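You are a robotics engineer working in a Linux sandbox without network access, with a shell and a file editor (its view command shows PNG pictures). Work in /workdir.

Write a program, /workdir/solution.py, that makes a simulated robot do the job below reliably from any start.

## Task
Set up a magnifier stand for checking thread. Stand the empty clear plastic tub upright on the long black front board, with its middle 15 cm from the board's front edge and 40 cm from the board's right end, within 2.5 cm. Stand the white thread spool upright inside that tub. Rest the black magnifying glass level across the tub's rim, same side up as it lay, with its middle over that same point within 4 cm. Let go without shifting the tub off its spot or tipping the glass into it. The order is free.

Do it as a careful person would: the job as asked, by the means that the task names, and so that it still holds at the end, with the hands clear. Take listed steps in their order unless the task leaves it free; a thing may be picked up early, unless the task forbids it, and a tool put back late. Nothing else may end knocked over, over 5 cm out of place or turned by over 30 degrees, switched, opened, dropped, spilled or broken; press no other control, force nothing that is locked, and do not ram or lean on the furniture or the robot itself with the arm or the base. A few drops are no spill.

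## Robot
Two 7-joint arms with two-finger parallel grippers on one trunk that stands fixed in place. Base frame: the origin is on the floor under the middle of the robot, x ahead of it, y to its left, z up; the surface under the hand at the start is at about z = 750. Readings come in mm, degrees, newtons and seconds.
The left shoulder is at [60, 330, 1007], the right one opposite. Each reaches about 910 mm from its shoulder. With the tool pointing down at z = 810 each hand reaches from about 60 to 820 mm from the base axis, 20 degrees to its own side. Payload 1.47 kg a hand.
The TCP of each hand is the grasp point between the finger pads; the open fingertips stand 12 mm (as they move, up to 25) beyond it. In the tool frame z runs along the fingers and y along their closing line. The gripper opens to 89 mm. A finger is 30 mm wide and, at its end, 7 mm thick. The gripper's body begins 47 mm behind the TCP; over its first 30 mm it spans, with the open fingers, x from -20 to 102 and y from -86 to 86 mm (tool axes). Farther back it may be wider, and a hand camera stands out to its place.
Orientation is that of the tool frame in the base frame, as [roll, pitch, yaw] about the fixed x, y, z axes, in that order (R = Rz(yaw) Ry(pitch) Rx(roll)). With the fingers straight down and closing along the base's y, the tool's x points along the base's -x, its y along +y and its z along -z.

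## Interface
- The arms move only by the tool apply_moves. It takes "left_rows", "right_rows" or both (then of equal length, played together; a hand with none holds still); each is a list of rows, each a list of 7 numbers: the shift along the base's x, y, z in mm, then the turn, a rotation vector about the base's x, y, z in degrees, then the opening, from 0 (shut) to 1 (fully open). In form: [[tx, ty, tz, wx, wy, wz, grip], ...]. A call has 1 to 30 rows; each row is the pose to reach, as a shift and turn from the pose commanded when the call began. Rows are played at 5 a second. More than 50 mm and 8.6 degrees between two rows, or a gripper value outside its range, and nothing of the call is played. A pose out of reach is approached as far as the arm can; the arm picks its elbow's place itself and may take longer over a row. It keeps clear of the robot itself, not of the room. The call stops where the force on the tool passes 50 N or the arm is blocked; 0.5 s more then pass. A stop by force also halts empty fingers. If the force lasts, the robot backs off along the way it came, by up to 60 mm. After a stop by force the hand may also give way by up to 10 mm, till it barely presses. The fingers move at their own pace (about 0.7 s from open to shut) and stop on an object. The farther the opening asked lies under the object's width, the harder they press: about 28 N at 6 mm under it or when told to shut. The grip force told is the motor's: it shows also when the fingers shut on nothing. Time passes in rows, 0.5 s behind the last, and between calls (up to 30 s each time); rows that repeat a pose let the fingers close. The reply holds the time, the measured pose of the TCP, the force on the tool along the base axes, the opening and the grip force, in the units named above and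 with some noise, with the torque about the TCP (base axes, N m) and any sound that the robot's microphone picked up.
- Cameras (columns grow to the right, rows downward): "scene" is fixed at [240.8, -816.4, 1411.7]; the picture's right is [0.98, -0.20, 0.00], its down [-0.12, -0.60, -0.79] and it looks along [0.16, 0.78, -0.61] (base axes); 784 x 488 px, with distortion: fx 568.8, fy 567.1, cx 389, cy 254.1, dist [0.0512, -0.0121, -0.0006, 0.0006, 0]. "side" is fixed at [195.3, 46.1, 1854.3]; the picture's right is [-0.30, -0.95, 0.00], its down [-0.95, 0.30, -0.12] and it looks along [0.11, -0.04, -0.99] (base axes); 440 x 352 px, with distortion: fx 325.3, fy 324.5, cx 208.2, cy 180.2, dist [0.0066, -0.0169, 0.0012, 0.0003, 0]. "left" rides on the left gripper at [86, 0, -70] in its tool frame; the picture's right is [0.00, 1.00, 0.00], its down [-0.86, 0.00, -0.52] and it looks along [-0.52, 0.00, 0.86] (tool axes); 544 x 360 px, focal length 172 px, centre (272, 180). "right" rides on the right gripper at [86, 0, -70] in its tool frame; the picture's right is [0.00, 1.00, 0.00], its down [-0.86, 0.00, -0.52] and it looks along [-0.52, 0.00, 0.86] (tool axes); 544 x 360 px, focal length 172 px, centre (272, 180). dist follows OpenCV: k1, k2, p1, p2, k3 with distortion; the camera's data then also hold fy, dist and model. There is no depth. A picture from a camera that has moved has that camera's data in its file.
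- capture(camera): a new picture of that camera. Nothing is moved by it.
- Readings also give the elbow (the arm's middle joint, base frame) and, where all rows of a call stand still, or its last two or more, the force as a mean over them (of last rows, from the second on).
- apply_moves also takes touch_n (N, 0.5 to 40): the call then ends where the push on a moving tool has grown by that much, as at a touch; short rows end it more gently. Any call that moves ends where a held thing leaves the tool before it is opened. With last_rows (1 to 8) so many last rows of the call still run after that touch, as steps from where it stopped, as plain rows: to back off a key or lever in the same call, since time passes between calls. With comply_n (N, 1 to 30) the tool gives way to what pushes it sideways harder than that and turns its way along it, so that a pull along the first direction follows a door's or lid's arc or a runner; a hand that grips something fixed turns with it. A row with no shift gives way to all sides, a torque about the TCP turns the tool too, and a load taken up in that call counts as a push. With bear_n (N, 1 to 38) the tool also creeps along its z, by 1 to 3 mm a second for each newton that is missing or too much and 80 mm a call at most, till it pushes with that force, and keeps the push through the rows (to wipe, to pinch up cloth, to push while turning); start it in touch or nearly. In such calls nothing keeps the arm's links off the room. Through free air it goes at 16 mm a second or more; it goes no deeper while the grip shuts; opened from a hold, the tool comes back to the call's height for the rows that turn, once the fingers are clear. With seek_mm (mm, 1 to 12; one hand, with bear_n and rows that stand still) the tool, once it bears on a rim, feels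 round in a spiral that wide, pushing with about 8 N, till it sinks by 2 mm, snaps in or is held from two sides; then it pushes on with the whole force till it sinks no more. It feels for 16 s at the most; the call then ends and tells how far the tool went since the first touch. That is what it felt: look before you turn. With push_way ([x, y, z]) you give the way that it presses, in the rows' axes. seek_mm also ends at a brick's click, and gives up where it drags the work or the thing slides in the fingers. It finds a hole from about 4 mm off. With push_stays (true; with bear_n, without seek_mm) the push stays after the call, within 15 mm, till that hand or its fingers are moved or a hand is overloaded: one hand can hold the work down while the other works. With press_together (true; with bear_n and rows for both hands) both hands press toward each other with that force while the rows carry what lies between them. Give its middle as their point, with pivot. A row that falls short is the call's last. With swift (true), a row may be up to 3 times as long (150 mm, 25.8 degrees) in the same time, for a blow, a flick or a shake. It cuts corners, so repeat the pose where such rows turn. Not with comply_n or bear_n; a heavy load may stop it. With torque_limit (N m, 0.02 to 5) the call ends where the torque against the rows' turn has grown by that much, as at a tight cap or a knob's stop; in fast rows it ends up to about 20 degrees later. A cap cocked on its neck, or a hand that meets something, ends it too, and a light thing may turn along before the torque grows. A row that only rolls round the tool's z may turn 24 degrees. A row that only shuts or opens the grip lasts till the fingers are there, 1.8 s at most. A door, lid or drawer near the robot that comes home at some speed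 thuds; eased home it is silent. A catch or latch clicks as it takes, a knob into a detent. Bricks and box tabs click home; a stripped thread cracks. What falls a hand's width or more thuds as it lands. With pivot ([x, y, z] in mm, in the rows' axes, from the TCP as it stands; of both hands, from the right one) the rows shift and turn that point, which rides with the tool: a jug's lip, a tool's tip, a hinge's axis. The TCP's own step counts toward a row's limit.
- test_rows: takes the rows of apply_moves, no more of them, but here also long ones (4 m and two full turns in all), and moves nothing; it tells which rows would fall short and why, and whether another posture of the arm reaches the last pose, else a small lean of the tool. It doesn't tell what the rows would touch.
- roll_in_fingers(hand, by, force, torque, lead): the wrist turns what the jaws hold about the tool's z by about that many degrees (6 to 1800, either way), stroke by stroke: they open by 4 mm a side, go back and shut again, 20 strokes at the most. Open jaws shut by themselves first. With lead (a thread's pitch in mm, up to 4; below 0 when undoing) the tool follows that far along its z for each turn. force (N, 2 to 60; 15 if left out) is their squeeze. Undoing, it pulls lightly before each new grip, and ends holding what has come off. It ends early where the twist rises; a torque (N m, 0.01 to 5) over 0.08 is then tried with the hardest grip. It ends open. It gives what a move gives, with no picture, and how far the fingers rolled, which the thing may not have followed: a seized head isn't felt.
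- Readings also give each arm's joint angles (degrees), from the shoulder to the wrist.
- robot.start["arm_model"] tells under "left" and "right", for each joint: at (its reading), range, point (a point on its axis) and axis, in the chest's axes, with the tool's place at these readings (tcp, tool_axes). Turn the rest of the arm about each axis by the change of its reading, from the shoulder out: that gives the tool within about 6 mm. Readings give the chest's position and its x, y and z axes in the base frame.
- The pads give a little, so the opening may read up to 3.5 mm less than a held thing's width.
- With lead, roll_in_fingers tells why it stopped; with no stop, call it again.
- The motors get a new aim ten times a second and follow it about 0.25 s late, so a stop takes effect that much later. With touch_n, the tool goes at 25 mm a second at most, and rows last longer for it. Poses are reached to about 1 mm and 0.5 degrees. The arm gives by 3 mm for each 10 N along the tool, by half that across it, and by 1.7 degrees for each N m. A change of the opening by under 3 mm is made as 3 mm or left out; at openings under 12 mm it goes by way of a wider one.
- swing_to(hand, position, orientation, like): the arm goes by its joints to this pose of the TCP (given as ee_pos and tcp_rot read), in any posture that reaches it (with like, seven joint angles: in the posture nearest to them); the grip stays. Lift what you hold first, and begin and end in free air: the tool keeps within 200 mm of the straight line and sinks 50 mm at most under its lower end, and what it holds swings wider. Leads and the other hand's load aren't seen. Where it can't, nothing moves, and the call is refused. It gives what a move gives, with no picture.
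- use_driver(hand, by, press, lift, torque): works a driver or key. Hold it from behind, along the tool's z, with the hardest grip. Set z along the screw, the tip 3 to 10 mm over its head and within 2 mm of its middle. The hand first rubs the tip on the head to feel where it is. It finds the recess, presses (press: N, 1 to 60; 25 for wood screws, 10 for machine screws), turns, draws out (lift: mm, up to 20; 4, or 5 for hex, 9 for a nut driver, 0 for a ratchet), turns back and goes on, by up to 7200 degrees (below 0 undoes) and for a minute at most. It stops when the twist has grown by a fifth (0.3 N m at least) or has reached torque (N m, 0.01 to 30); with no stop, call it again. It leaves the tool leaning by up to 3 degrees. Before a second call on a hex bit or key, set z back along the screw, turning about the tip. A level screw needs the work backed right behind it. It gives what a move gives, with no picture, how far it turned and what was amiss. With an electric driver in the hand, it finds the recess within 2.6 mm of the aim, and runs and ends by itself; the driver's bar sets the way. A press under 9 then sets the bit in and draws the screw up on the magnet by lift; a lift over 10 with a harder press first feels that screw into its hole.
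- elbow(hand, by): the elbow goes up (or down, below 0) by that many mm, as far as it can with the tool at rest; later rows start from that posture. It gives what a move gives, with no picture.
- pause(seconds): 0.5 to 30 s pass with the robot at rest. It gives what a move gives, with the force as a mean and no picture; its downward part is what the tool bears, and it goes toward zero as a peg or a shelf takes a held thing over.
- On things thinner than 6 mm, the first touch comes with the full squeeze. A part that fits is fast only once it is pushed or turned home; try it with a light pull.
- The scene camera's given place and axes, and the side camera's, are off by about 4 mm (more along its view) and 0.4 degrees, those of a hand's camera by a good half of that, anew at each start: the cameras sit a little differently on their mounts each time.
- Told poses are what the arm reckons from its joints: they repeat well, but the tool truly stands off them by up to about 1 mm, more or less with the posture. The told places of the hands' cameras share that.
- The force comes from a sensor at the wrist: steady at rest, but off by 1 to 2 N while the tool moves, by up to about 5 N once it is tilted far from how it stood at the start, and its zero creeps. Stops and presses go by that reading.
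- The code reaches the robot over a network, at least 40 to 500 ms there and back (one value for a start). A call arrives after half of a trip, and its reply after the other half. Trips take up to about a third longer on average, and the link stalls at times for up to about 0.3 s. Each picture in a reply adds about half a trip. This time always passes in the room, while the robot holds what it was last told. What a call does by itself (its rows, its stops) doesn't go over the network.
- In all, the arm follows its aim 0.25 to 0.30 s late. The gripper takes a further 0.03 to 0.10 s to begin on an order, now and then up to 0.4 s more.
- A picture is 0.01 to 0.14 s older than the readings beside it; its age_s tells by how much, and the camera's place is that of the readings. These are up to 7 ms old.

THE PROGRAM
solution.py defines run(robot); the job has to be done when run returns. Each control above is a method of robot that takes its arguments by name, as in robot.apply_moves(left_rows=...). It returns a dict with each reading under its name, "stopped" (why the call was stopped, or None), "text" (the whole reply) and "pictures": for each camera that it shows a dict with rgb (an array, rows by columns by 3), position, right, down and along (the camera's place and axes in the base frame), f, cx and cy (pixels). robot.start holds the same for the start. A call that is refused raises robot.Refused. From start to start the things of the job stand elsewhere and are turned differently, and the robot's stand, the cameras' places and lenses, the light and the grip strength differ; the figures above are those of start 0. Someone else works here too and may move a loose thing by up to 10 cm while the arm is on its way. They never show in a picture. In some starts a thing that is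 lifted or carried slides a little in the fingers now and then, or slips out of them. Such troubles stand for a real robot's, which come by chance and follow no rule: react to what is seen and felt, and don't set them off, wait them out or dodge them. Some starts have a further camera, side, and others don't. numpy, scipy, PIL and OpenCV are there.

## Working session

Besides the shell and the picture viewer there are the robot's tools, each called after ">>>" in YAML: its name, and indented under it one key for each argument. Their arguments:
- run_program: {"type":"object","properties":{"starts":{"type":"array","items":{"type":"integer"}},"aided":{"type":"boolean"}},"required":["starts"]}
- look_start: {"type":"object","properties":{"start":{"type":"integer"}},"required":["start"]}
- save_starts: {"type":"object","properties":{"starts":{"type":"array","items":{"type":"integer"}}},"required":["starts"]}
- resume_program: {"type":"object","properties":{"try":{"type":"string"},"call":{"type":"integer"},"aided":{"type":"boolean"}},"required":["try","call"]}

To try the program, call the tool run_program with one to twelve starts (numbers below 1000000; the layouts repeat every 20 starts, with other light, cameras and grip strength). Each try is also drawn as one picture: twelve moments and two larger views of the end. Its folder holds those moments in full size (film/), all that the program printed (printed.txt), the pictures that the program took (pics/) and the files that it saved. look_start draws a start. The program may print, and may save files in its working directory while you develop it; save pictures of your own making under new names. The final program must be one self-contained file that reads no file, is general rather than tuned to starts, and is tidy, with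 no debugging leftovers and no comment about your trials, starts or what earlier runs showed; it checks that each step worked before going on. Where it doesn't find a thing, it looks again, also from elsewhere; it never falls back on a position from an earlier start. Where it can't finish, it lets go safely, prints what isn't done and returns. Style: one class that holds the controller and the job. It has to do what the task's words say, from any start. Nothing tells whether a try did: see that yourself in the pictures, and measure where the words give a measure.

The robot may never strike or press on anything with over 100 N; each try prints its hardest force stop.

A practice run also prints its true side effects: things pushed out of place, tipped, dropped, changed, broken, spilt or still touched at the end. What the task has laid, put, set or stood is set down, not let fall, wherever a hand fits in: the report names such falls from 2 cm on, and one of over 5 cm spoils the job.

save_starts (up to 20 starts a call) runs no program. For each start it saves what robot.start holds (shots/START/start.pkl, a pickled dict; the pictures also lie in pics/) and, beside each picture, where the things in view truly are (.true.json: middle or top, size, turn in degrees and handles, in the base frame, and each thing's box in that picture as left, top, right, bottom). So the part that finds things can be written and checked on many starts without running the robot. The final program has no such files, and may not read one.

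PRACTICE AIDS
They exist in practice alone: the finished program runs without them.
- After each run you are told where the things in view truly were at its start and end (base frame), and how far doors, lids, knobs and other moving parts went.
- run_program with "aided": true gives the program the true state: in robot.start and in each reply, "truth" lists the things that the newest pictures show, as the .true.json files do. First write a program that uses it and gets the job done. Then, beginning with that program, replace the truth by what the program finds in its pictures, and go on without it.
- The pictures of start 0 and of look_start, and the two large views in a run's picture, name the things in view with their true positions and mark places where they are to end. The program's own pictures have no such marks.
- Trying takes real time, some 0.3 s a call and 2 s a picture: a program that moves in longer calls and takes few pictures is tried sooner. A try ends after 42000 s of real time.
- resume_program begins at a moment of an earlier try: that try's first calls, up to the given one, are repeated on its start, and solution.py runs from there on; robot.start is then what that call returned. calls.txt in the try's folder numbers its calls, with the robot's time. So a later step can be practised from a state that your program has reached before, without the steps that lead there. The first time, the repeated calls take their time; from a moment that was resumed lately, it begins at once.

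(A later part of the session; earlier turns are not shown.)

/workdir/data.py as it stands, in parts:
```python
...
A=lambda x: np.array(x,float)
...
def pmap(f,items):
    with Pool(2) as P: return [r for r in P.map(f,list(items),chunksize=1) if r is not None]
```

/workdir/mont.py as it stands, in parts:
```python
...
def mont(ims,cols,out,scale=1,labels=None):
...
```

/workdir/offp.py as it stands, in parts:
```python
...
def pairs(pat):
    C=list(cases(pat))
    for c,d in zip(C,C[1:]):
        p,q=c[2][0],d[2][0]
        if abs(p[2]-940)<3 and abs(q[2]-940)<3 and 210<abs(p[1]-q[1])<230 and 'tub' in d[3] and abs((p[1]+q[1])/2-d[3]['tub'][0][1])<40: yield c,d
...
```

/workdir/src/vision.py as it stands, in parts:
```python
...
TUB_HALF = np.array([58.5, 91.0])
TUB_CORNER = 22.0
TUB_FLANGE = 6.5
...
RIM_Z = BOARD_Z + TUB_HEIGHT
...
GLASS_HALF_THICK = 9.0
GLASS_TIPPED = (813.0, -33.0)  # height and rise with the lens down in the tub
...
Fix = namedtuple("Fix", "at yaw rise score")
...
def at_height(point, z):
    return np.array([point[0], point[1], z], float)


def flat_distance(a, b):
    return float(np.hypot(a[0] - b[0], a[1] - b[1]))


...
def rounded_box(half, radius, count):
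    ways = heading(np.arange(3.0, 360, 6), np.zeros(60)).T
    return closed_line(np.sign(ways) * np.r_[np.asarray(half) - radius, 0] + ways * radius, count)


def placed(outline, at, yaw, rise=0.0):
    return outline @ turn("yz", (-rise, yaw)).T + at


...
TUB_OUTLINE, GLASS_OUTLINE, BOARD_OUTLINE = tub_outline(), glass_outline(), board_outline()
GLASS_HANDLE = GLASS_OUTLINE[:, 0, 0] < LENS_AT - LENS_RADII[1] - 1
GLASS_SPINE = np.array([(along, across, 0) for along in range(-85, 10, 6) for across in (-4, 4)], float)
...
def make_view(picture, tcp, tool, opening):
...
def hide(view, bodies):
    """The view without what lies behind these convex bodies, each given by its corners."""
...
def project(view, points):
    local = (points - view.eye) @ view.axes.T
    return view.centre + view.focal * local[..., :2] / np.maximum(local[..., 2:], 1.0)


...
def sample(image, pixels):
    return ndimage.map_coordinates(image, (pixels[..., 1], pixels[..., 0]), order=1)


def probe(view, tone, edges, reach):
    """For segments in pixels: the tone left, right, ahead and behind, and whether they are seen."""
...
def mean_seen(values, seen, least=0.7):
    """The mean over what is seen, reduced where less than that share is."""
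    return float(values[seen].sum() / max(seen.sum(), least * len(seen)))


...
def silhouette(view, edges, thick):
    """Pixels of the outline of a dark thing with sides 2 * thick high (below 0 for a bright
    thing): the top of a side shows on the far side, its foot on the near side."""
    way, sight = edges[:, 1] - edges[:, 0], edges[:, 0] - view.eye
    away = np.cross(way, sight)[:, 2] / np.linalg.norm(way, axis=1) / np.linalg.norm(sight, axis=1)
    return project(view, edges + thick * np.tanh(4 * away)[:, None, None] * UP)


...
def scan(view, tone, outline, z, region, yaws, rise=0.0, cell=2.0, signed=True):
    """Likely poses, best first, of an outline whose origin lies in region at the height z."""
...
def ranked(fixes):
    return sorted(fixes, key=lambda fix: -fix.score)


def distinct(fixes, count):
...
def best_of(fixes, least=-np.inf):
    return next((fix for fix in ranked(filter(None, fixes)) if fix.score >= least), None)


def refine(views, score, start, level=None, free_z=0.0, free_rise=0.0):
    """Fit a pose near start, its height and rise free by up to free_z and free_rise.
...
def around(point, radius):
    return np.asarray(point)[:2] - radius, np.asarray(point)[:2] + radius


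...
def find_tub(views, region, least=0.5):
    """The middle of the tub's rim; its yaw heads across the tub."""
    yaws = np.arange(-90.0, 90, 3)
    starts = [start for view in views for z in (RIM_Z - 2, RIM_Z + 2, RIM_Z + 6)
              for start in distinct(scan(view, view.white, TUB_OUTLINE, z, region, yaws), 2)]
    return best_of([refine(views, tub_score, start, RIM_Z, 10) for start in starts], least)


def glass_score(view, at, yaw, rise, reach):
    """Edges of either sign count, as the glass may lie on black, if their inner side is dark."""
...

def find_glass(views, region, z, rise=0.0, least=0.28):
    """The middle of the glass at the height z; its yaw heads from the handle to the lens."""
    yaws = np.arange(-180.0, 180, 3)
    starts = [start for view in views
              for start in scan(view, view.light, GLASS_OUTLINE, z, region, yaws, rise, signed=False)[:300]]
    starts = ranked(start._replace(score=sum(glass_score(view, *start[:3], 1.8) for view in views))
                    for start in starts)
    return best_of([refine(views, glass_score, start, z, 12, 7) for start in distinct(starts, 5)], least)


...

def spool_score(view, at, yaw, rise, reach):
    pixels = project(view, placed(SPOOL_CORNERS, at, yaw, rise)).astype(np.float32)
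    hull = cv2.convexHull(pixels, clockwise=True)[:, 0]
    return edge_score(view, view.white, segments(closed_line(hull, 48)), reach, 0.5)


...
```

```bash
cd /workdir; cat src/job.py
```

```text
# ---------------------------------------------------------------- the job

SIDE = {"left": 1, "right": -1}
SHOULDER = (60.0, 330.0)
FULL_OPEN = 89.0
TOOL_DOWN = np.diag([-1.0, 1.0, -1.0])
TRAVEL_Z = 890.0
HOVER = 105.0
LIFT = 16.0
OVER_RIM = 20.0
ASIDE = 235.0
TUB_TOLERANCE = 14.0
GLASS_TOLERANCE = 24.0
ROUNDS = 16
PARK = (360.0, 450.0, 1000.0)
PARK_JOINTS = [-22.0, -28.0, 0.0, 140.0, 0.0, 68.0, -157.0]

# Where and how the TCP takes a thing, how far the fingers open, the width they should meet, and
# the attitude for the look from above, if that is another.
Grip = namedtuple("Grip", "at attitude opening width viewing", defaults=[None])
# What a carried thing sweeps with the fingers: a level capsule along the hand's heading.
Bulk = namedtuple("Bulk", "half_length radius half_height")
SPOOL_BULK = Bulk(0.0, 35.0, SPOOL_HALF)
GLASS_BULK = Bulk(LENS_AT, LENS_RADII[1], GLASS_HALF_THICK)

STEPS = ("the tub standing on its spot", "the spool upright in the tub",
         "the magnifying glass level across the rim")


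class Trouble(Exception):
    """A step did not go as planned."""


class MagnifierStand:
    """Looks at the stand, does the first step that is missing, and looks again.

    One hand works at a time while the other is parked. Its attitude is a yaw, pitch and roll from
    pointing straight down. While it holds a thing, positions are those of that thing's middle.
    """

    def __init__(self, robot):
        self.robot = robot
        self.state = robot.start
        self.hand = "left"
        self.opening = FULL_OPEN
        self.load = np.zeros(3)
        self.held_width = None
        self.board = self.spot = None
        self.glass_taken = False

    # ------------------------------------------------------------ the hand

    def tcp(self):
        return np.array(self.state[f"{self.hand}_ee_pos"], float)

    def tool(self):
        return turn("xyz", self.state[f"{self.hand}_tcp_rot"])

    def width(self):
        return self.state[f"{self.hand}_grip_width"]

    def position(self):
        return self.tcp() + self.tool() @ self.load

    def attitude(self):
        yaw, pitch, roll = Rotation.from_matrix(self.tool() @ TOOL_DOWN).as_euler("ZYX", True)
        middle = 110 * SIDE[self.hand]
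        return np.array([middle + wrap(yaw - middle), pitch, roll])

    def bearing(self, point):
        """How far outward this point lies from the shoulder; the wrist turns little further in."""
        return np.degrees(np.arctan2(SIDE[self.hand] * point[1] - SHOULDER[1], point[0] - SHOULDER[0]))

    def easy_yaw(self, point):
        return SIDE[self.hand] * max(self.bearing(point) + 12, 0.0)

    def yaw_along(self, point, yaw):
        """The yaw along this line, one way or the other, that the wrist reaches at point."""
        side, least = SIDE[self.hand], self.bearing(point) - 3
        return side * (least + (side * yaw - least) % 180)

    def holding(self):
        return self.held_width is not None and abs(self.width() - self.held_width) < 2.5

    def move(self, to=None, attitude=None, opening=None, step=40.0, rest=0, touch=None):
        """Go straight to a pose, step mm a row. Tells whether it got there without a touch."""
        self.opening = self.opening if opening is None else opening
        start, begin = self.position(), self.attitude()
        shift = np.zeros(3) if to is None else np.asarray(to, float) - start
        swing = np.zeros(3) if attitude is None else np.asarray(attitude, float) - begin
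        count = int(max(np.linalg.norm(shift) / step, np.abs(swing).sum() / 7)) + 1
        parts = np.r_[np.arange(1, count + 1) / count, np.ones(rest)]
        for batch in np.array_split(parts, -(-len(parts) // 30)):
            rows = []
            for part in batch:
                aim = turn("ZYX", begin + part * swing) @ TOOL_DOWN
                rows.append([*(start + part * shift - aim @ self.load - self.tcp()).tolist(),
                             *Rotation.from_matrix(aim @ self.tool().T).as_rotvec(True).tolist(),
                             self.opening / FULL_OPEN])
            options = {"touch_n": touch} if touch else {}
            self.state = self.robot.apply_moves(**{f"{self.hand}_rows": rows}, **options)
            if self.held_width is not None and not self.holding():
                raise Trouble("the load slipped out of the fingers")
            if self.state["stopped"] and touch:
                return False
            if self.state["stopped"]:
                raise Trouble(self.state["stopped"])
        if (np.linalg.norm(start + shift - self.position()) > 8
                or np.abs(begin + swing - self.attitude()).max() > 5):
            raise Trouble(f"the {self.hand} hand fell short of its aim")
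        return True

    def travel(self, to, attitude, opening=FULL_OPEN):
        """Take the empty hand to a pose, passing above everything on the board."""
        if self.tcp()[2] < TRAVEL_Z - 5:
            self.move(at_height(self.tcp(), TRAVEL_Z))
        self.move(at_height(to, max(to[2], TRAVEL_Z)), attitude, opening)
        if to[2] < TRAVEL_Z - 5:
            self.move(to)

    def park(self):
        """Take the hand to the side, and set the elbow, which wanders in long moves, upright."""
        side = SIDE[self.hand]
        self.travel(np.multiply(PARK, (1, side, 1)), (45 * side, 0, 0))
        self.state = self.robot.swing_to(hand=self.hand, position=self.tcp().tolist(),
                                         orientation=list(self.state[f"{self.hand}_tcp_rot"]),
                                         like=PARK_JOINTS)

    def use(self, hand):
        if hand != self.hand:
            self.park()
            self.hand = hand

    def look(self):
        picture = self.robot.capture(camera=self.hand)["pictures"][self.hand]
        return make_view(picture, self.tcp(), self.tool(), self.width())

    def look_from(self, point):
        self.travel(point, (self.easy_yaw(point), 0, 0))
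        return self.look()

    # ------------------------------------------------------------ handling things

    def grasp(self, fix, find, score, least, choose):
        """Take and lift a thing, following it if it is moved meanwhile; gives its last fix.

        find(views, region) finds it, choose(fix) gives the Grip, and with the fingers around it
        its score must reach least, unless a second look from above shows it unmoved.
        """
        misses = 0
        for _ in range(7):
            grip = choose(fix)
            viewing = grip.viewing or grip.attitude
            self.travel(grip.at + HOVER * turn("ZYX", viewing)[:, 2], viewing, grip.opening)
            old, fix = fix, find([self.look()], around(fix.at, 130))
            if fix is None:
                raise Trouble("the thing to take is no longer in sight")
            if flat_distance(old.at, fix.at) > 15:
                misses = 0
                continue
            grip = choose(fix)
            back = turn("ZYX", grip.attitude)[:, 2]
            self.move(grip.at + 65 * back, grip.attitude, grip.opening)
            if not self.move(grip.at - 6 * max(misses - 1, 0) * back, step=4, touch=3):
                self.move(self.tcp() + 2 * back)
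            close = refine([self.look()], score, fix, free_z=5)
            there = close.score > least and flat_distance(close.at, fix.at) < 20
            if (there or misses) and (self.tcp() - grip.at) @ back < 15:
                self.move(opening=max(grip.width - 14, 0), rest=2)
                if abs(self.width() - grip.width) < 3 + grip.width / 10:
                    self.held_width, self.load = self.width(), (fix.at - self.tcp()) @ self.tool()
                    self.move(self.position() + LIFT * UP, step=6)
                    return fix
                self.move(opening=grip.opening, rest=1)
            self.move(grip.at + 65 * back, step=20)
            misses += 1
        raise Trouble("no good grip was found")

    def carry(self, to, attitude, bulk, tub):
        """Bring the load to a pose, rising over the rim only where the tub is in the way."""
        places = np.linspace(self.position(), to, 50)
        attitudes = np.linspace(self.attitude(), attitude, 50)
        spine = np.linspace(-1, 1, 7)[:, None] * bulk.half_length
        near = [i for i, (place, (yaw, _, _)) in enumerate(zip(places, attitudes))
                if tub_gap(tub, place + spine * heading(yaw)).min() < bulk.radius + 15]
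        if near:
            first, last = max(near[0] - 1, 0), min(near[-1] + 1, len(places) - 1)
            droop = 2 * bulk.half_length * abs(np.sin(np.radians(attitudes[first, 1] - attitude[1])))
            high = RIM_Z + OVER_RIM + bulk.half_height + droop
            self.move(at_height(places[first], places[0, 2]), attitudes[first], step=20)
            self.move(at_height(places[first], high), step=16)
            self.move(at_height(places[last], high), attitudes[last], step=20)
            if last < len(places) - 1:
                self.move(at_height(places[last], to[2]), step=16)
        self.move(to, attitude, step=20)

    def set_down(self, z):
        """Lower the load, whose middle rests at about z, till it bears; then let it go."""
        if self.position()[2] > z + 35:
            self.move(at_height(self.position(), z + 30), step=16)
        below = at_height(self.position(), z - 15)
        self.move(below, step=2.5, touch=3)
        if self.position()[2] > z + 5:
            self.move(self.position() + 2 * UP)
            self.move(below, step=2.0, touch=4)
        self.release()

    def release(self):
        self.held_width, self.load = None, np.zeros(3)
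        self.move(opening=min(max(self.width() + 20, 40), FULL_OPEN), rest=1)
        self.move(self.tcp() - 70 * self.tool()[:, 2], step=16)

    def let_go(self):
        """After a trouble: put down what is still held, and get the hand clear."""
        try:
            if self.holding():
                self.move(at_height(self.position(), BOARD_Z), step=3, touch=3)
        except Trouble as trouble:
            print(f"While putting down: {trouble}.")
        if self.held_width is not None or self.tcp()[2] < TRAVEL_Z - 5:
            self.release()

    def lay_aside(self, side, attitude, bulk, tub, z):
        """Put the load on the free board to one side of the spot."""
        place = self.on_board(SPOT_FROM_CORNER[0], SPOT_FROM_CORNER[1] + side * ASIDE, z + LIFT)
        self.carry(place, attitude, bulk, tub)
        self.set_down(z)

    def bring_over_tub(self, attitude, bulk, tub):
        """Carry the load over the tub's middle, and tell whether the tub still stands there."""
        self.carry(at_height(tub.at, RIM_Z + OVER_RIM + bulk.half_height), attitude, bulk, tub)
        now = find_tub([self.look()], around(tub.at, 130), 0.45)
        return now if now and flat_distance(now.at, tub.at) > TUB_TOLERANCE else None

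    # ------------------------------------------------------------ looking for things

    def on_board(self, back, left, z):
        """The point so far back from the board's front edge and left of its right end."""
        return placed(np.array([back, left, 0.0]), at_height(self.board.at, z), self.board.yaw)

    def board_region(self, view, depth):
        """The part of the board, to this depth, that the view shows well."""
        corner = self.board.at
        return ((corner[0] - 10, max(corner[1] - 10, view.eye[1] - 330)),
                (corner[0] + depth, view.eye[1] + 330))

    def locate_board(self):
        """Find the board's corner in two pictures that agree."""
        self.use("right")
        fixes = []
        for point in ((290, -300, 1000), (290, -420, 980), (350, -360, 1000), (230, -380, 1000),
                      (330, -520, 980), (330, -200, 980)):
            fix = find_board(self.look_from(point), ((100, -700), (450, -200)))
            for other in fixes if fix else ():
                if flat_distance(fix.at, other.at) < 10 and abs(fix.yaw - other.yaw) < 2:
                    self.board = Fix((fix.at + other.at) / 2, (fix.yaw + other.yaw) / 2, 0.0, fix.score)
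                    self.spot = self.on_board(*SPOT_FROM_CORNER, BOARD_Z)
                    return
            fixes += [fix] if fix else []
        raise Trouble("the board's corner was not found")

    def search(self, name, find, sure, lookouts):
        """Look from one place after another till a find is sure; else take the best."""
        fixes = []
        for lookout in lookouts:
            point = self.on_board(*lookout)
            if SIDE[self.hand] * point[1] < -150:
                self.use("left" if point[1] > 0 else "right")
            fixes.append(find(self.look_from(point)))
            if best_of(fixes, sure):
                break
        if not any(fixes):
            raise Trouble(f"the {name} was not found")
        return best_of(fixes)

    def search_tub(self):
        return self.search("tub", lambda view: find_tub([view], self.board_region(view, 300), 0.55), 0.65,
                           [(130, left, 980) for left in (720, 950, 480, 220)]
                           + [(200, left, 940) for left in (350, 600, 850)])

    def search_spool(self):
        return self.search("spool", lambda view: find_spool([view], self.board_region(view, 300)), 0.78,
                           [(130, left, 960) for left in (170, 400, 650, 900)]
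                           + [(210, left, 920) for left in (500, 280, 60)])

    def search_glass(self, tub):
        on_scale = [(320, 540, 930), (320, 680, 930), (320, 400, 930)]
        on_board = [(170, 580, 930), (170, 250, 930), (170, 800, 930), (70, 500, 930)]
        lookouts = on_board[:1] + on_scale + on_board[1:] if self.glass_taken else on_scale + on_board
        self.use("left")
        return self.search("magnifying glass",
                           lambda view: self.find_loose_glass(tub, [view], around(view.eye + (110, 0, 0), 180)),
                           0.4, lookouts)

    def find_loose_glass(self, tub, views, region):
        """The glass, lying on the board or on the scale behind it."""
        fix = find_glass(views, region, (BOARD_Z + SCALE_Z) / 2 + GLASS_HALF_THICK)
        if fix is None or tub_gap(tub, slide_to(views[0], fix.at, RIM_Z)) < -25:
            return None
        behind = (fix.at - self.board.at) @ heading(self.board.yaw) > BOARD_DEPTH + 50
        level = (SCALE_Z if behind else BOARD_Z) + GLASS_HALF_THICK
        return fix._replace(at=slide_to(views[0], fix.at, level))

    def inspect(self, place):
        """The tub at this place, the spool in it and the glass on it, as seen from both sides."""
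        self.use("right" if place[1] < 100 else "left")
        views = [self.look_from(at_height(place + (25, 110 * side, 0), 940))
                 for side in (SIDE[self.hand], -SIDE[self.hand])]
        tub = find_tub(views, around(place, 100))
        if tub is None:
            return None, None, None
        glass = find_glass_on_tub(views, around(tub.at, 80)) if self.glass_taken else None
        if glass:
            views = [hide(view, [placed(part, *glass[:3]) for part in GLASS_PARTS]) for view in views]
        spool = find_spool(views, around(tub.at, 80), BOARD_Z + TUB_FLOOR)
        return tub, spool if spool and tub_gap(tub, spool.at) < -20 else None, glass

    # ------------------------------------------------------------ the tub

    def tub_grip(self, tub):
        """A pinch on the middle of the far long wall."""
        yaw = wrap(tub.yaw, 180)
        return Grip(tub.at + (TUB_HALF[0] - 2.5) * heading(yaw) - 2 * UP,
                    (yaw + 90, 0, TUB_WALL_SLOPE), 45.0, 4.5)

    def spool_in_way(self, tub):
        """The spool, if it is where the tub has to pass."""
        way = np.linspace(tub.at, at_height(self.spot, RIM_Z), 30)
        view = self.look_from(at_height(way[15], 980))
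        spool = find_spool([view], (way.min(0)[:2] - 130, way.max(0)[:2] + 130), least=0.75)
        if spool and tub_gap(tub, spool.at) > 0:
            if min(tub_gap(tub._replace(at=at), spool.at) for at in way) < SPOOL_RADIUS + 12:
                return spool
        return None

    def place_tub(self, tub):
        self.use("left")
        spool = self.spool_in_way(tub)
        if spool:
            self.take_spool(spool, tub)
            self.lay_aside(-1 if tub.at[1] > self.spot[1] - 60 else 1, self.attitude(), SPOOL_BULK, tub,
                           self.position()[2] - LIFT)
            return
        self.grasp(tub, find_tub, tub_score, 0.35, self.tub_grip)
        self.move(at_height(self.spot, RIM_Z + LIFT), (self.board.yaw + 90, 0, TUB_WALL_SLOPE), step=20)
        self.set_down(RIM_Z)

    # ------------------------------------------------------------ the spool

    def spool_grip(self, spool, tub):
        """A grip that keeps the fingers off the tub's walls; it leans on a spool that lies free."""
        across, ends = 2 * SPOOL_RADIUS, 2 * SPOOL_HALF
        if spool.rise < 45 and tub_gap(tub, spool.at) > 130:
            attitude = (self.yaw_along(spool.at, spool.yaw), -20, 0)
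            return Grip(spool.at + 18 * turn("ZYX", attitude)[:, 2], attitude, 56.0, across,
                        (attitude[0], 0, 0))
        if spool.rise < 45:
            ways = [(self.yaw_along(spool.at, spool.yaw + extra), width + 16, width)
                    for extra, width in ((0, across), (90, ends))]
        else:
            ways = [(self.easy_yaw(spool.at) + SIDE[self.hand] * extra, opening, across)
                    for opening in (60, 44) for extra in range(0, 180, 30)]
        shifts = [np.zeros(3)] + [6 * heading(yaw) for yaw in range(0, 360, 45)]
        grips = [Grip(spool.at + shift + 17 * UP, (yaw, 0, 0), opening, width)
                 for shift in shifts for yaw, opening, width in ways]

        def room(grip):
            fingers = np.array([(x, side * (grip.opening / 2 + y), 0)
                                for x in (-15, 15) for y in (0, 10) for side in (-1, 1)])
            gaps = tub_gap(tub, placed(fingers, grip.at, grip.attitude[0]))
            return min(gaps.min() if tub_gap(tub, spool.at) > 0 else -gaps.max() - TUB_WALL_DEPTH, 8)
        return max(grips, key=room)

    def take_spool(self, spool, tub):
        def find(views, region):
            fix = find_spool(views, region)
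            if fix and tub_gap(tub, fix.at) < 0:
                return fix._replace(at=slide_to(views[0], fix.at, fix.at[2] + TUB_FLOOR))
            return fix
        self.use("right")
        return self.grasp(spool, find, spool_score, 0.4, lambda fix: self.spool_grip(fix, tub))

    def place_spool(self, spool, tub):
        """Stand the spool in the tub; one that lies is first brought out and stood on the board."""
        spool = self.take_spool(spool or self.search_spool(), tub)
        attitude = self.attitude()
        if spool.rise > 45:
            moved = self.bring_over_tub((0, 0, 0), SPOOL_BULK, tub)
            if moved:
                self.lay_aside(-1, (-20, 0, 0), SPOOL_BULK, moved, BOARD_Z + SPOOL_HALF)
            else:
                self.set_down(BOARD_Z + TUB_FLOOR + SPOOL_HALF)
        elif attitude[1] > -10:
            self.lay_aside(-1, (-45, 0, 0), SPOOL_BULK, tub, BOARD_Z + SPOOL_RADIUS)
        else:
            self.move(at_height(self.position(), BOARD_Z + SPOOL_HALF + LIFT), (attitude[0], 0, 0))
            self.lay_aside(-1, (-90, attitude[1] + 90, 0), SPOOL_BULK, tub, BOARD_Z + SPOOL_HALF)

    # ------------------------------------------------------------ the glass

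    def glass_grip(self, glass):
        """A grip on the neck, where it balances; one that has tipped is taken higher up.

        At the end of its reach the hand leans forward.
        """
        tipped = glass.rise < GLASS_TIPPED[1] / 2
        rise = glass.rise if tipped else 0.0
        at = glass.at + (-55 if tipped else -14) * heading(glass.yaw, rise)
        lean = np.clip((flat_distance(at, SHOULDER) - 690) / 4, 0, 20)
        yaw = self.yaw_along(at, glass.yaw)
        attitude = (yaw, -rise * np.cos(np.radians(yaw - glass.yaw)) - lean * np.cos(np.radians(yaw)), 0)
        return Grip(at + 17.5 * turn("ZYX", attitude)[:, 2], attitude, 50.0, 24.0 if tipped else 20.0)

    def take_glass(self, glass, find, tub):
        """Lift the glass, and give the attitude that holds it level and across the tub."""
        self.use("left")
        self.glass_taken = True
        glass = self.grasp(glass, find, glass_score, 0.18, self.glass_grip)
        yaw, pitch, _ = self.attitude()
        if glass.rise < GLASS_TIPPED[1] / 2:
            pitch += glass.rise * np.cos(np.radians(yaw - glass.yaw))
        return self.yaw_along(tub.at, tub.yaw) + 180 * (yaw > 110), pitch, 0

    def remove_glass(self, glass, tub):
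        attitude = self.take_glass(glass, find_glass_on_tub, tub)
        self.lay_aside(1, attitude, GLASS_BULK, tub, BOARD_Z + GLASS_HALF_THICK)

    def place_glass(self, glass, tub):
        """Bring the glass in over the tub's end, so that it spans the rim all the way."""
        if glass:
            attitude = self.take_glass(glass, find_glass_on_tub, tub)
        else:
            attitude = self.take_glass(self.search_glass(tub), partial(self.find_loose_glass, tub), tub)
            lengthwise = heading(tub.yaw + 90)
            side = np.sign((self.position() - tub.at) @ lengthwise)
            beside = tub.at + side * (TUB_HALF[1] + GLASS_BULK.radius + 32) * lengthwise
            self.carry(at_height(beside, self.position()[2]), attitude, GLASS_BULK, tub)
        moved = self.bring_over_tub(attitude, GLASS_BULK, tub)
        if moved:
            self.lay_aside(1, attitude, GLASS_BULK, moved, BOARD_Z + GLASS_HALF_THICK)
        else:
            self.set_down(RIM_Z + GLASS_HALF_THICK)

    # ------------------------------------------------------------ the whole job

    def survey(self):
        """The tub with what is in and on it, and which of the three steps hold."""
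        if self.board is None:
            self.locate_board()
        tub, spool, glass = self.inspect(self.spot)
        if tub is None:
            found = self.search_tub()
            tub, spool, glass = self.inspect(found.at)
            tub = tub or found
        done = (flat_distance(tub.at, self.spot) < TUB_TOLERANCE,
                spool is not None and spool.rise > 45,
                glass is not None and abs(glass.rise) < 8
                and flat_distance(glass.at, self.spot) < GLASS_TOLERANCE)
        return tub, spool, glass, done

    def next_step(self, tub, spool, glass, done):
        if glass and not (done[0] and done[1] and abs(glass.rise) < 8):
            self.remove_glass(glass, tub)
        elif not done[0]:
            self.place_tub(tub)
        elif not done[1]:
            self.place_spool(spool, tub)
        else:
            self.place_glass(glass, tub)

    def run(self):
        done = (False, False, False)
        try:
            self.park()
            self.hand = "right"
            self.park()
            for rounds_left in reversed(range(ROUNDS)):
                try:
                    tub, spool, glass, done = self.survey()
                    if all(done) or not rounds_left:
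                        break
                    self.next_step(tub, spool, glass, done)
                except Trouble as trouble:
                    print(f"Trouble: {trouble}.")
                    self.let_go()
            self.park()
        except (Trouble, self.robot.Refused) as trouble:
            print(f"Giving up: {trouble}.")
        missing = [step for step, holds in zip(STEPS, done) if not holds]
        print("Not done: " + "; ".join(missing) + "." if missing else "The magnifier stand is set up.")


def run(robot):
    MagnifierStand(robot).run()
```

```bash
cd /workdir; cat src/debug.py; echo ------; cat src/exp.py; echo ------; cat summ.sh; echo -----; cat offp.py; echo -----; cat data.py; ls runs
```

```text
# ======== practice-only logging
_T = {}
_NAMES = {'weighing tub': 'tub', 'thread spool': 'spool', 'magnifying glass': 'glass', 'dark front board': 'board'}
_VIEWS = []
class _Log:
    def __init__(s, r):
        s.r = r; s.start = r.start; s.Refused = r.Refused; s.n = 0; s.note(r.start)
    def note(s, st):
        for t in st.get('truth') or []:
            n = _NAMES.get(t['name'])
            if n:
                v = (t.get('centre') or (np.array(t['top']) - (125, 845, 0)).tolist(), t.get('yaw'), t.get('tilt'))
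                if _T.get(n) != v: print('        true', n, *v)
                _T[n] = v
    def __getattr__(s, name):
        f = getattr(s.r, name)
        def g(**kw):
            st = f(**kw); s.n += 1
            if name == 'capture': print(s.n, 'capture', kw['camera'], 'view', len(_VIEWS))
            elif name == 'test_rows': print(s.n, 'test', st['text'][:150])
            else:
                for h in ('left', 'right'):
                    if h + '_rows' in kw or kw.get('hand') == h:
                        extra = [l for l in st['text'].split('\n') if not l.startswith(('left', 'right', 'chest', 'clock', 'stopped'))]
                        print(s.n, h[0].upper(), st['clock'], st[h + '_ee_pos'], st[h + '_tcp_rot'], 'F', st[h + '_ft_force'], 'w', st[h + '_grip_width'], 'J', [round(j) for j in st[h + '_joint angles']], (st['stopped'] or '').replace('the force on the tool changed by as much as was asked', 'TOUCH').split('; the commanded')[0], extra or '')
            s.note(st)
            return st
        return g
_DEPTH = [0]
def _report(label, name, fix, n):
    t = _T.get(name)
    if fix is None: print('    %s %s(%d) none' % (label, name, n))
    else: print('    %s %s(%d)' % (label, name, n), fix.at.round(1), 'yaw %.1f rise %.0f score %.2f' % fix[1:4], '' if t is None else 'err %s' % (fix.at - t[0] - (0, 0, 33 * (name == 'tub'))).round(1))
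def _spy(name):
    f = globals()['find_' + name]
    def g(*a, **k):
        _DEPTH[0] += 1; fix = f(*a, **k); _DEPTH[0] -= 1
        _report('FIND', name, fix, len(a[0]) if isinstance(a[0], list) else 1)
        return fix
    globals()['find_' + name] = g
for _n in _NAMES.values(): _spy(_n)
_refine = refine
def refine(views, score, start, *a, **k):
    fix = _refine(views, score, start, *a, **k)
    if not _DEPTH[0]: _report('CLOSE d=%.0f' % flat_distance(fix.at, start.at), score.__name__[:-6], fix, 1)
    return fix
def _step(name):
    f = getattr(MagnifierStand, name)
    def g(*a, **k):
        print('STEP', name); return f(*a, **k)
    setattr(MagnifierStand, name, g)
for _n in ('survey', 'place_tub', 'place_spool', 'place_glass', 'remove_glass', 'let_go', 'lay_aside'): _step(_n)
_make_view = make_view
def make_view(picture, *a):
    _VIEWS.append((picture, a, dict(_T)))
    return _make_view(picture, *a)
_run = run
def run(robot):
    import pickle, contextlib, traceback
    with open('log.txt', 'w') as f, contextlib.redirect_stdout(f):
        try: _run(_Log(robot))
        except Exception: traceback.print_exc(file=f)
    pickle.dump(_VIEWS, open('views.pkl', 'wb'))
    L = open('log.txt').read().split('\n')
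    print(' '.join(l[5:] if l.startswith('STEP') else '[' + l + ']' for l in L if l.startswith(('STEP', 'Trouble', 'Giving', 'While', 'Not done', 'The mag', 'Traceback')) and l != 'STEP survey'))
------

def _exp(self):
    A=lambda x:np.array(x,float)
    self.hand='left'; self.opening=50
    def raw(to=None,opening=None,step=6,rest=0,att=None,touch=None):
        try: self.move(to,att,opening,step,rest,touch)
        except Trouble as t: pass
        g=_T['glass']; return (A(g[0])-self.tcp()).round(1).tolist()+[g[2],self.width(),self.state['left_grasp_force'],self.state['left_wrist_torque'][1]]
    self.robot.capture(camera='left')
    for trial,(u,z,shut) in enumerate([(-14,789.5,6),(-14,789.5,0),(-14,788.3,0),(-22,788.3,0),(-30,788.3,0),(-6,788.3,0),(-14,789.5,6),(-14,788.3,0),(-22,788.3,0),(-14,789.5,6),(-22,788.3,0),(-14,789.5,6)]):
        g,y=A(_T['glass'][0]),_T['glass'][1]
        at=at_height(g+u*heading(y),z)
        raw(at+5*UP,46,att=(y,0,0)); raw(at,step=2,rest=1)
        out=[raw(opening=shut,rest=2)]
        for d in ((0,0,16),(0,35,16),(0,-35,16),(0,0,16)):
            out.append(raw(at_height((670+u,50+d[1]),z+d[2]),step=6 if len(out)==1 else 20))
            if self.width()<12: break
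        print('EXP',trial,u,z,shut,*out,sep=' | ')
        if self.width()>12: raw(at_height(self.tcp(),z),step=3,touch=3)
        raw(opening=46,rest=1); raw(self.tcp()+15*UP)
MagnifierStand.run=_exp
------
#!/bin/bash
# compact log: finds, touches, troubles
sed -E 's/ J \[[^]]*\]//; s/stopped in row [0-9]+ \([a-z ]*\): //' "$1/log.txt" | grep -E "${2:-FIND|CLOSE|STEP|TOUCH|held|Trouble|true}" | cut -c1-150
-----
from data import *
from vision import *
def pairs(pat):
    C=list(cases(pat))
    for c,d in zip(C,C[1:]):
        p,q=c[2][0],d[2][0]
        if abs(p[2]-940)<3 and abs(q[2]-940)<3 and 210<abs(p[1]-q[1])<230 and 'tub' in d[3] and abs((p[1]+q[1])/2-d[3]['tub'][0][1])<40: yield c,d
def one(cd):
    vs=[make_view(c[1],*c[2]) for c in cd]; T=cd[1][3]; t=A(T['tub'][0])
    on='glass' in T and flat_distance(T['glass'][0],t)<60
    tub=find_tub(vs,around(t,100)); out=[]
    for z,rise in ((825,0.),GLASS_TIPPED):
        yaws=np.r_[-24:25:3,156:205:3].astype(float)
        starts=[s for v in vs for s in scan(v,v.light,GLASS_OUTLINE,z,around(t,60),yaws,rise,signed=False)[:300]]
        starts=ranked(s._replace(score=sum(glass_score(v,*s[:3],1.8) for v in vs)) for s in starts)
        f=best_of([refine(vs,glass_score,s,z,12,7) for s in distinct(starts,5)]); out.append(f)
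    err=flat_distance(out[0].at,T['glass'][0]) if on else 0
    return cd[0][0],on,round(tub.score,2),[round(f.score,2) for f in out],round(err)
if __name__=='__main__':
    R=pmap(one,pairs(sys.argv[1]))
    for r in R:
        if r[1]: print(r)
    N=A([r[3] for r in R if not r[1]]); print(len(N),'neg level',np.percentile(N[:,0],(50,90,100)),'tipped',np.percentile(N[:,1],(50,90,100)))
-----
import sys,pickle,glob; sys.path.insert(0,'src')
import vision as V, numpy as np
from multiprocessing import Pool
A=lambda x: np.array(x,float)
def cases(pattern='runs/00[67]_start*'):
    for f in sorted(glob.glob(pattern)):
        for k,(p,a,T) in enumerate(pickle.load(open(f+'/views.pkl','rb'))):
            yield f[5:].replace('_start','s')+':%d'%k,p,a,T
def seen(v,pts): return float((V.sample(v.clear,V.project(v,pts))>.99).mean())
def pmap(f,items):
    with Pool(2) as P: return [r for r in P.map(f,list(items),chunksize=1) if r is not None]
002_start0
003_start9
004_start5
006_start1
006_start13
006_start2
006_start6
007_start10
007_start25
007_start3
007_start4
007_start7
008_start10
008_start11
008_start2
009_start10
009_start12
009_start13
009_start2
009_start3
009_start8
010_start8
```

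```bash
cd /workdir; cat mont.py; ls runs/009_start2 runs/009_start2/pics | head -60; ./summ.sh runs/009_start2 | tail -30
```

```text
import sys,cv2,numpy as np
def mont(ims,cols,out,scale=1,labels=None):
    ims=[cv2.imread(i) if isinstance(i,str) else i for i in ims]
    ims=[cv2.resize(i,None,fx=scale,fy=scale,interpolation=cv2.INTER_AREA if scale<1 else cv2.INTER_CUBIC) for i in ims]
    h=max(i.shape[0] for i in ims);w=max(i.shape[1] for i in ims)
    rows=(len(ims)+cols-1)//cols
    M=np.zeros((rows*h,cols*w,3),np.uint8)
    for k,i in enumerate(ims):
        if i.ndim==2:i=cv2.cvtColor(i,cv2.COLOR_GRAY2BGR)
        i=np.ascontiguousarray(i)
        if labels: cv2.putText(i,str(labels[k]),(4,16),0,0.55,(0,255,255),1)
        M[k//cols*h:k//cols*h+i.shape[0],k%cols*w:k%cols*w+i.shape[1]]=i
    cv2.imwrite(out,M)
runs/009_start2:
calls.txt
film
film.png
log.txt
pics
printed.txt
solution.py
views.pkl

runs/009_start2/pics:
000_left.json
000_left.png
000_right.json
000_right.png
000_scene.json
000_scene.png
000_side.json
000_side.png
008_right.json
008_right.png
010_right.json
010_right.png
013_right.json
013_right.png
015_right.json
015_right.png
020_left.json
020_left.png
023_left.json
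023_left.png
025_left.json
025_left.png
028_left.json
028_left.png
030_left.json
030_left.png
034_left.json
034_left.png
048_right.json
048_right.png
051_right.json
051_right.png
054_right.json
054_right.png
056_right.json
056_right.png
060_right.json
060_right.png
069_right.json
069_right.png
077_right.json
077_right.png
080_right.json
080_right.png
085_left.json
085_left.png
088_left.json
088_left.png
091_left.json
        true spool [533.0, -221.0, 788.0] 180.0 0
        true spool [534.0, -222.0, 857.0] 180.0 0
        true spool [454.0, -94.0, 857.0] -179.0 0
        true spool [454.0, -94.0, 857.0] -178.0 0
    FIND tub(1) [457.2 -95.4 816. ] yaw -0.6 rise 0 score 0.70 err [ 2.2 -0.4  0. ]
        true spool [454.0, -95.0, 806.0] -178.0 1
56 R 108.6 [457.3, -95.0, 792.1] [179.8, 0.2, -179.6] F [0.3, 0.1, 0.5] w 27.3 TOUCH 
        true spool [454.0, -95.0, 775.0] -178.0 0
STEP survey
    FIND tub(2) [456.9 -94.5 816. ] yaw -0.7 rise 0 score 0.63 err [1.9 0.5 0. ]
    FIND spool(2) [456.6 -95.5 775.5] yaw -14.0 rise 90 score 0.83 err [ 2.6 -0.5  0.5]
STEP place_glass
    FIND glass(1) [726.4  48.1 765.5] yaw -0.1 rise 2 score 0.74 err [ 6.4 -1.9 -6.5]
    FIND glass(1) [723.6  47.9 765.5] yaw -0.2 rise 2 score 0.75 err [ 3.6 -2.1 -6.5]
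    CLOSE d=1 glass(1) [719.6  48.3 772. ] yaw -0.3 rise 2 score 0.43 err [-0.4 -1.7  0. ]
        true glass [720.0, 48.0, 772.0] 1.0 0
        true glass [720.0, 48.0, 788.0] 1.0 0
        true glass [459.0, 70.0, 788.0] 1.0 0
        true glass [459.0, 53.0, 788.0] 1.0 1
        true glass [458.0, 53.0, 845.0] 1.0 1
        true glass [458.0, -93.0, 845.0] 1.0 1
        true glass [457.0, -94.0, 845.0] 1.0 1
    FIND tub(1) [454.8 -96.  816. ] yaw -0.3 rise 0 score 0.64 err [-0.2 -1.   0. ]
81 L 155.0 [441.6, -95.2, 841.9] [-180.0, 3.5, 179.3] F [0.0, -0.1, -0.8] w 19.5 TOUCH 
        true glass [457.0, -95.0, 825.0] 0.0 0
STEP survey
    FIND tub(2) [457.  -94.8 816. ] yaw -0.5 rise 0 score 0.55 err [2.  0.2 0. ]
    FIND glass(2) [459.8 -94.8 825. ] yaw 0.3 rise -1 score 0.27 err [2.8 0.2 0. ]
    FIND glass(2) none
    FIND spool(2) [456.1 -95.4 775.5] yaw -2.7 rise 90 score 0.80 err [ 2.1 -0.4  0.5]
```

```bash
cd /workdir; python3 -c "
from mont import mont
import glob
ims=[]
for s in (2,8,12):
    p=sorted(glob.glob(f'runs/009_start{s}/pics/*.png'))[-2:]
    ims+=p
mont(ims,2,'v/m.png',1.0)
"
```

```text
(no output)
```

View /workdir/v/m.png

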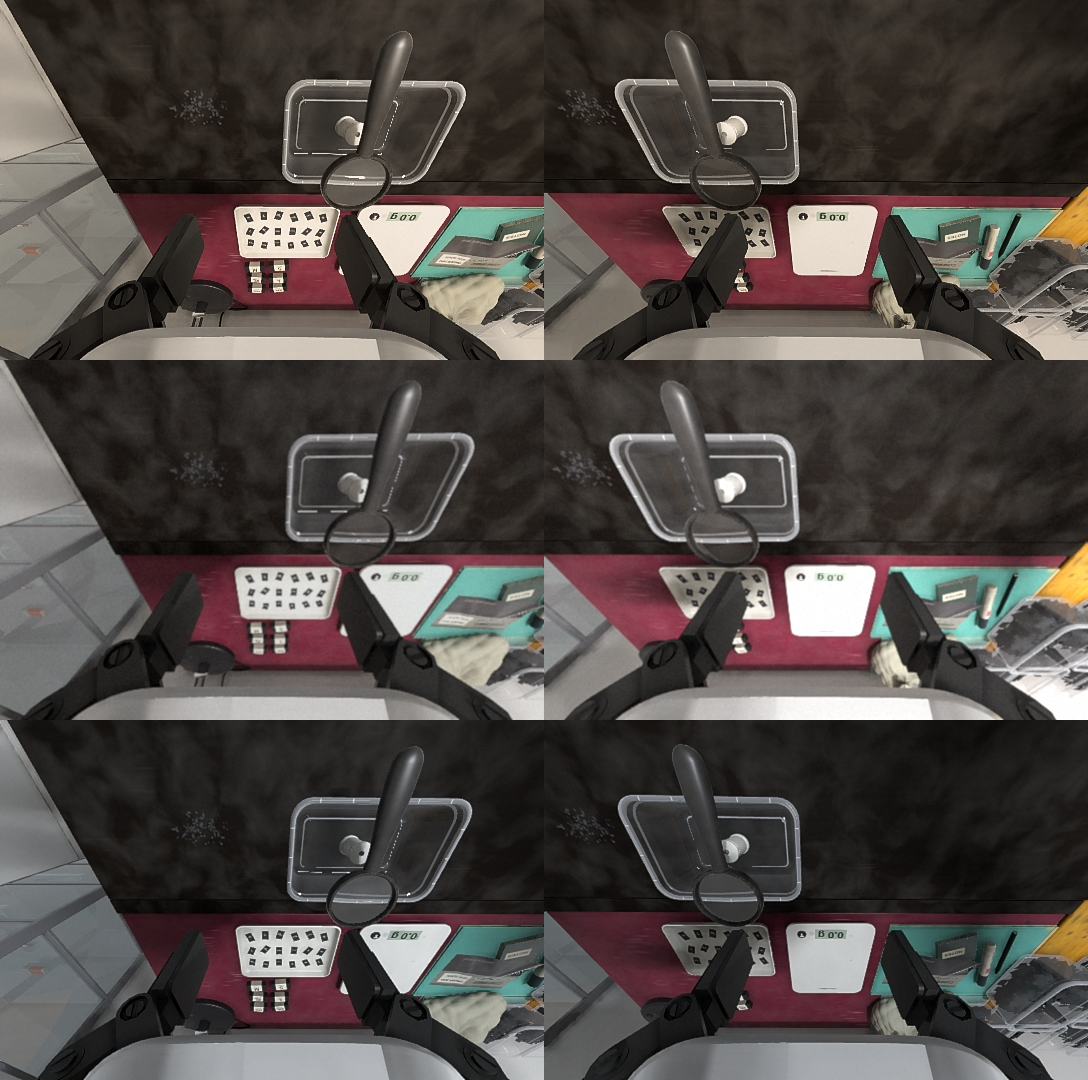

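```bash
cd /workdir; export OMP_NUM_THREADS=1; cat > offq.py <<'E'
from offp import *
def parts(view, at, yaw, rise, reach,thick=4):
    edges = silhouette(view, placed(GLASS_OUTLINE, at, yaw, rise), thick)
    outer, inner, ahead, behind, seen = probe(view, view.light, edges, reach)
    pixels = project(view, placed(GLASS_SPINE, at, yaw, rise))
    spine = sample(view.light, pixels)
    body = min(np.median(spine), np.log(140))
    blotches = np.abs(spine - body) + np.maximum(spine - sample(view.white, pixels) - 0.25, 0)
    across, along = np.abs(outer - inner), np.abs(ahead - behind)
    darkness = np.clip(1 - (np.minimum(inner, outer + 0.5) - body - 0.25) / 0.5, 0, 1)
    fit = darkness * (across - along) / (across + along + 0.06)
    n=len(fit); L=np.arange(n); 
    return [round(mean_seen(fit[p], seen[p]),2) for p in (GLASS_HANDLE,(L>=n-96)&(L<n-48),L>=n-48)]+[round(float(blotches.mean()),2)]
for c,d in pairs('runs/009_start*'):
    T=d[3]
    if 'glass' in T and flat_distance(T['glass'][0],T['tub'][0])<60:
        vs=[make_view(x[1],*x[2]) for x in (c,d)]
        f=refine(vs,glass_score,Fix(A(T['glass'][0]),T['glass'][1],0.,0),825,12,7)
        print(c[0],round(f.score,2))
        for v in vs:
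            g=refine([v],glass_score,f,None,0.1,0.1)
            print('   ',round(g.score,2),(g.at-T['glass'][0]).round(),[parts(v,*g[:3],r,t) for r,t in((1.2,4),(2,4),(1.2,7))])
E
python3 offq.py
```

```text
009s10:25 0.31
    0.36 [ 1. -2.  0.] [[0.45, 0.44, 0.49, 0.19], [0.45, 0.55, 0.52, 0.19], [0.04, 0.27, 0.4, 0.19]]
    0.34 [-1. -6.  0.] [[0.34, 0.45, 0.39, 0.07], [0.36, 0.48, 0.35, 0.07], [0.23, 0.31, 0.33, 0.07]]
009s12:24 0.33
    0.36 [0. 1. 0.] [[0.45, 0.42, 0.49, 0.19], [0.44, 0.52, 0.47, 0.19], [0.1, 0.28, 0.35, 0.19]]
    0.32 [ 1. -2.  0.] [[0.31, 0.5, 0.35, 0.07], [0.33, 0.53, 0.27, 0.07], [0.19, 0.29, 0.37, 0.07]]
009s13:22 0.31
    0.31 [-2.  0.  0.] [[0.39, 0.45, 0.38, 0.18], [0.44, 0.59, 0.43, 0.18], [0.06, 0.16, 0.3, 0.18]]
    0.35 [-1. -4.  0.] [[0.36, 0.44, 0.36, 0.05], [0.34, 0.5, 0.27, 0.05], [0.25, 0.24, 0.19, 0.05]]
009s2:22 0.3
    0.37 [2. 1. 0.] [[0.47, 0.44, 0.48, 0.18], [0.44, 0.6, 0.46, 0.18], [0.05, 0.33, 0.36, 0.18]]
    0.28 [-1. -2.  0.] [[0.37, 0.31, 0.36, 0.13], [0.27, 0.4, 0.36, 0.13], [0.06, 0.13, 0.33, 0.13]]
009s3:22 0.3
    0.33 [-1.  4.  0.] [[0.43, 0.33, 0.5, 0.18], [0.45, 0.41, 0.48, 0.18], [0.21, 0.22, 0.35, 0.18]]
    0.29 [ 2. -4.  0.] [[0.28, 0.45, 0.36, 0.07], [0.26, 0.53, 0.33, 0.07], [0.2, 0.23, 0.36, 0.07]]
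009s8:47 0.27
    0.31 [1. 3. 0.] [[0.43, 0.29, 0.45, 0.17], [0.43, 0.4, 0.48, 0.17], [0.21, 0.09, 0.34, 0.17]]
    0.24 [-3. -2.  0.] [[0.32, 0.23, 0.41, 0.14], [0.36, 0.27, 0.33, 0.14], [0.08, 0.22, 0.26, 0.14]]
```

```bash
cd /workdir; export OMP_NUM_THREADS=1; python3 - <<'E'
import re
s=open('src/vision.py').read()
old=s[s.index('def find_glass(views'):s.index('def spool_score')]
new='''def find_glass(views, region, z, rise=0.0, least=0.28, yaws=range(-180, 180, 3)):
    """The middle of the glass at the height z; its yaw heads from the handle to the lens."""
    starts = [start for view in views
              for start in scan(view, view.light, GLASS_OUTLINE, z, region, yaws, rise, signed=False)[:300]]
    starts = ranked(start._replace(score=sum(glass_score(view, *start[:3], 1.8) for view in views))
                    for start in starts)
    return best_of([refine(views, glass_score, start, z, 12, 7) for start in distinct(starts, 5)], least)


def rim_covered(view, tub, glass):
    """How much darker the tub's white rim is where the handle of this glass should hide it."""
    flange = rounded_box(TUB_HALF - TUB_FLANGE / 2, TUB_CORNER - TUB_FLANGE / 2, 200)
    pixels = project(view, placed(flange, tub.at, tub.yaw))
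    tone, seen = sample(view.white, pixels), sample(view.clear, pixels) > 0.99
    hidden = seen & (sample(hide(view, [placed(GLASS_SPINE, *glass[:3])]).clear, pixels) < 0.5)
    return float(np.median(tone[seen]) - np.median(tone[hidden])) if hidden.any() else 0.0


def find_glass_on_tub(tub, views, region):
    """The glass across the tub, level on the rim or tipped into it."""
    yaws = tub.yaw + np.r_[-30:31:3, 150:211:3]
    fixes = [find_glass(views, region, z, rise, 0.16, yaws)
             for z, rise in ((RIM_Z + GLASS_HALF_THICK, 0.0), GLASS_TIPPED)]
    return best_of(fix for fix in fixes if fix and max(rim_covered(view, tub, fix) for view in views) > 0.2)


'''
open('src/vision.py','w').write(s.replace(old,new))
E
cat > offr.py <<'E'
from offp import *
def one(cd):
    vs=[make_view(c[1],*c[2]) for c in cd]; T=cd[1][3]; t=A(T['tub'][0])
    on='glass' in T and flat_distance(T['glass'][0],t)<60
    tub=find_tub(vs,around(t,100)); out=[]
    yaws = tub.yaw + np.r_[-30:31:3, 150:211:3]
    for z,rise in ((825,0.),GLASS_TIPPED):
        f=find_glass(vs,around(tub.at,95),z,rise,-1,yaws)
        out.append((round(f.score,2),[round(rim_covered(v,tub,f),2) for v in vs]))
    return cd[0][0],on,round(tub.score,2),out
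if __name__=='__main__':
    R=pmap(one,pairs(sys.argv[1]))
    for r in R:
        if r[1] or max(r[3][0][0],r[3][1][0])>.12 : print(r)
    N=A([[o[0] for o in r[3]]+[max(o[1]) for o in r[3]] for r in R if not r[1]]); print(len(N),np.percentile(N,(50,90,100),axis=0).T)
E
time python3 offr.py 'runs/00[89]_start*'
```

```text
('008s11:10', False, 0.69, [(0.11, [0.0, -0.11]), (0.13, [0.0, 0.0])])
('008s11:28', True, 0.59, [(0.32, [0.39, 0.52]), (0.15, [0.0, 0.0])])
('008s2:5', False, 0.69, [(0.08, [0.0, 0.0]), (0.14, [0.0, 0.0])])
('009s10:10', False, 0.71, [(0.13, [0.0, 0.0]), (0.11, [0.3, 0.0])])
('009s10:25', True, 0.6, [(0.29, [0.6, 0.55]), (0.13, [0.0, 0.0])])
('009s12:7', False, 0.67, [(0.14, [0.0, 0.16]), (0.1, [0.15, 0.13])])
('009s12:12', False, 0.66, [(0.08, [0.12, 0.0]), (0.13, [0.0, 0.0])])
('009s12:24', True, 0.56, [(0.32, [0.48, 0.45]), (0.14, [0.0, 0.0])])
('009s13:22', True, 0.59, [(0.34, [0.55, 0.47]), (0.15, [0.0, 0.0])])
('009s2:22', True, 0.55, [(0.18, [-0.2, 0.36]), (0.14, [0.0, 0.0])])
('009s3:22', True, 0.6, [(0.21, [0.26, 0.47]), (0.13, [0.0, 0.0])])
('009s8:47', True, 0.6, [(0.21, [0.14, 0.51]), (0.14, [0.0, 0.0])])
59 [[0.1   0.12  0.14 ]
 [0.09  0.12  0.14 ]
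 [0.    0.352 0.51 ]
 [0.09  0.412 0.58 ]]
real	2m36.380s
user	5m5.063s
sys	0m1.020s
```

```bash
cd /workdir; export OMP_NUM_THREADS=1; cat > offr.py <<'E'
from offp import *
def one(cd):
    vs=[make_view(c[1],*c[2]) for c in cd]; T=cd[1][3]; t=A(T['tub'][0])
    on='glass' in T and flat_distance(T['glass'][0],t)<60
    if not on: return
    tub=find_tub(vs,around(t,100)); out=[]
    yaws = tub.yaw + np.r_[-30:31:3, 150:211:3]
    z=825.
    starts=[s for v in vs for s in scan(v,v.light,GLASS_OUTLINE,z,around(tub.at,95),yaws,0.,signed=False)[:300]]
    starts=ranked(s._replace(score=sum(glass_score(v,*s[:3],1.8) for v in vs)) for s in starts)
    g=A(T['glass'][0])
    for s in distinct(starts,5):
        f=refine(vs,glass_score,s,z,12,7); f2=refine(vs,glass_score,f,z,12,7)
        out.append('%s y%.0f %.2f>%.2f>%.2f'%((s.at-g)[:2].round(),s.yaw,s.score/2,f.score,f2.score))
    f=refine(vs,glass_score,Fix(at_height(tub.at,z),tub.yaw,0.,0.),z,12,7)
    return cd[0][0],out[:3],round(f.score,2),(f.at-g).round(1),round(f.rise,1)
if __name__=='__main__':
    for r in pmap(one,pairs(sys.argv[1])): print(*r)
E
time python3 offr.py 'runs/00[89]_start*'
```

```text
008s11:28 ['[ 1. -3.] y1 0.28>0.32>0.32', '[1. 7.] y-11 0.15>0.19>0.21', '[  3. -13.] y13 0.10>0.25>0.20'] 0.32 [ 3.2 -1.9  0. ] -5.4
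009s10:25 ['[ 1. -0.] y-0 0.21>0.29>0.30', '[  1. -12.] y12 0.18>0.22>0.23', '[ 1. 10.] y-12 0.14>0.19>0.21'] 0.33 [-0.1 -2.4  0. ] -0.6
009s12:24 ['[-0.  1.] y-1 0.30>0.32>0.34', '[-0. -9.] y11 0.17>0.22>0.23', '[ 6. 29.] y-31 0.11>0.12>0.11'] 0.33 [ 1.8 -0.   0. ] -2.8
009s13:22 ['[-3. -1.] y1 0.30>0.34>0.35', '[-5. -9.] y13 0.16>0.24>0.24', '[-5. 11.] y-8 0.16>0.22>0.22'] 0.31 [-2.7 -0.8  0. ] -2.4
009s2:22 ['[ 3. -7.] y8 0.16>0.18>0.18', '[3. 7.] y-7 0.16>0.17>0.19', '[11. 29.] y-31 0.07>0.08>0.09'] 0.3 [ 0.3 -0.   0. ] -0.4
009s3:22 ['[1. 4.] y-3 0.19>0.21>0.20', '[ 3. -8.] y9 0.18>0.20>0.20', '[-35. -78.] y183 0.08>0.12>0.11'] 0.31 [0.1 1.5 0. ] -0.6
009s8:47 ['[-2.  4.] y-6 0.19>0.21>0.19', '[ 2. -8.] y6 0.17>0.18>0.19', '[ 8. 30.] y-30 0.06>0.08>0.08'] 0.27 [-0.1  0.   0. ] -1.0
real	0m15.905s
user	0m27.117s
sys	0m0.514s
```

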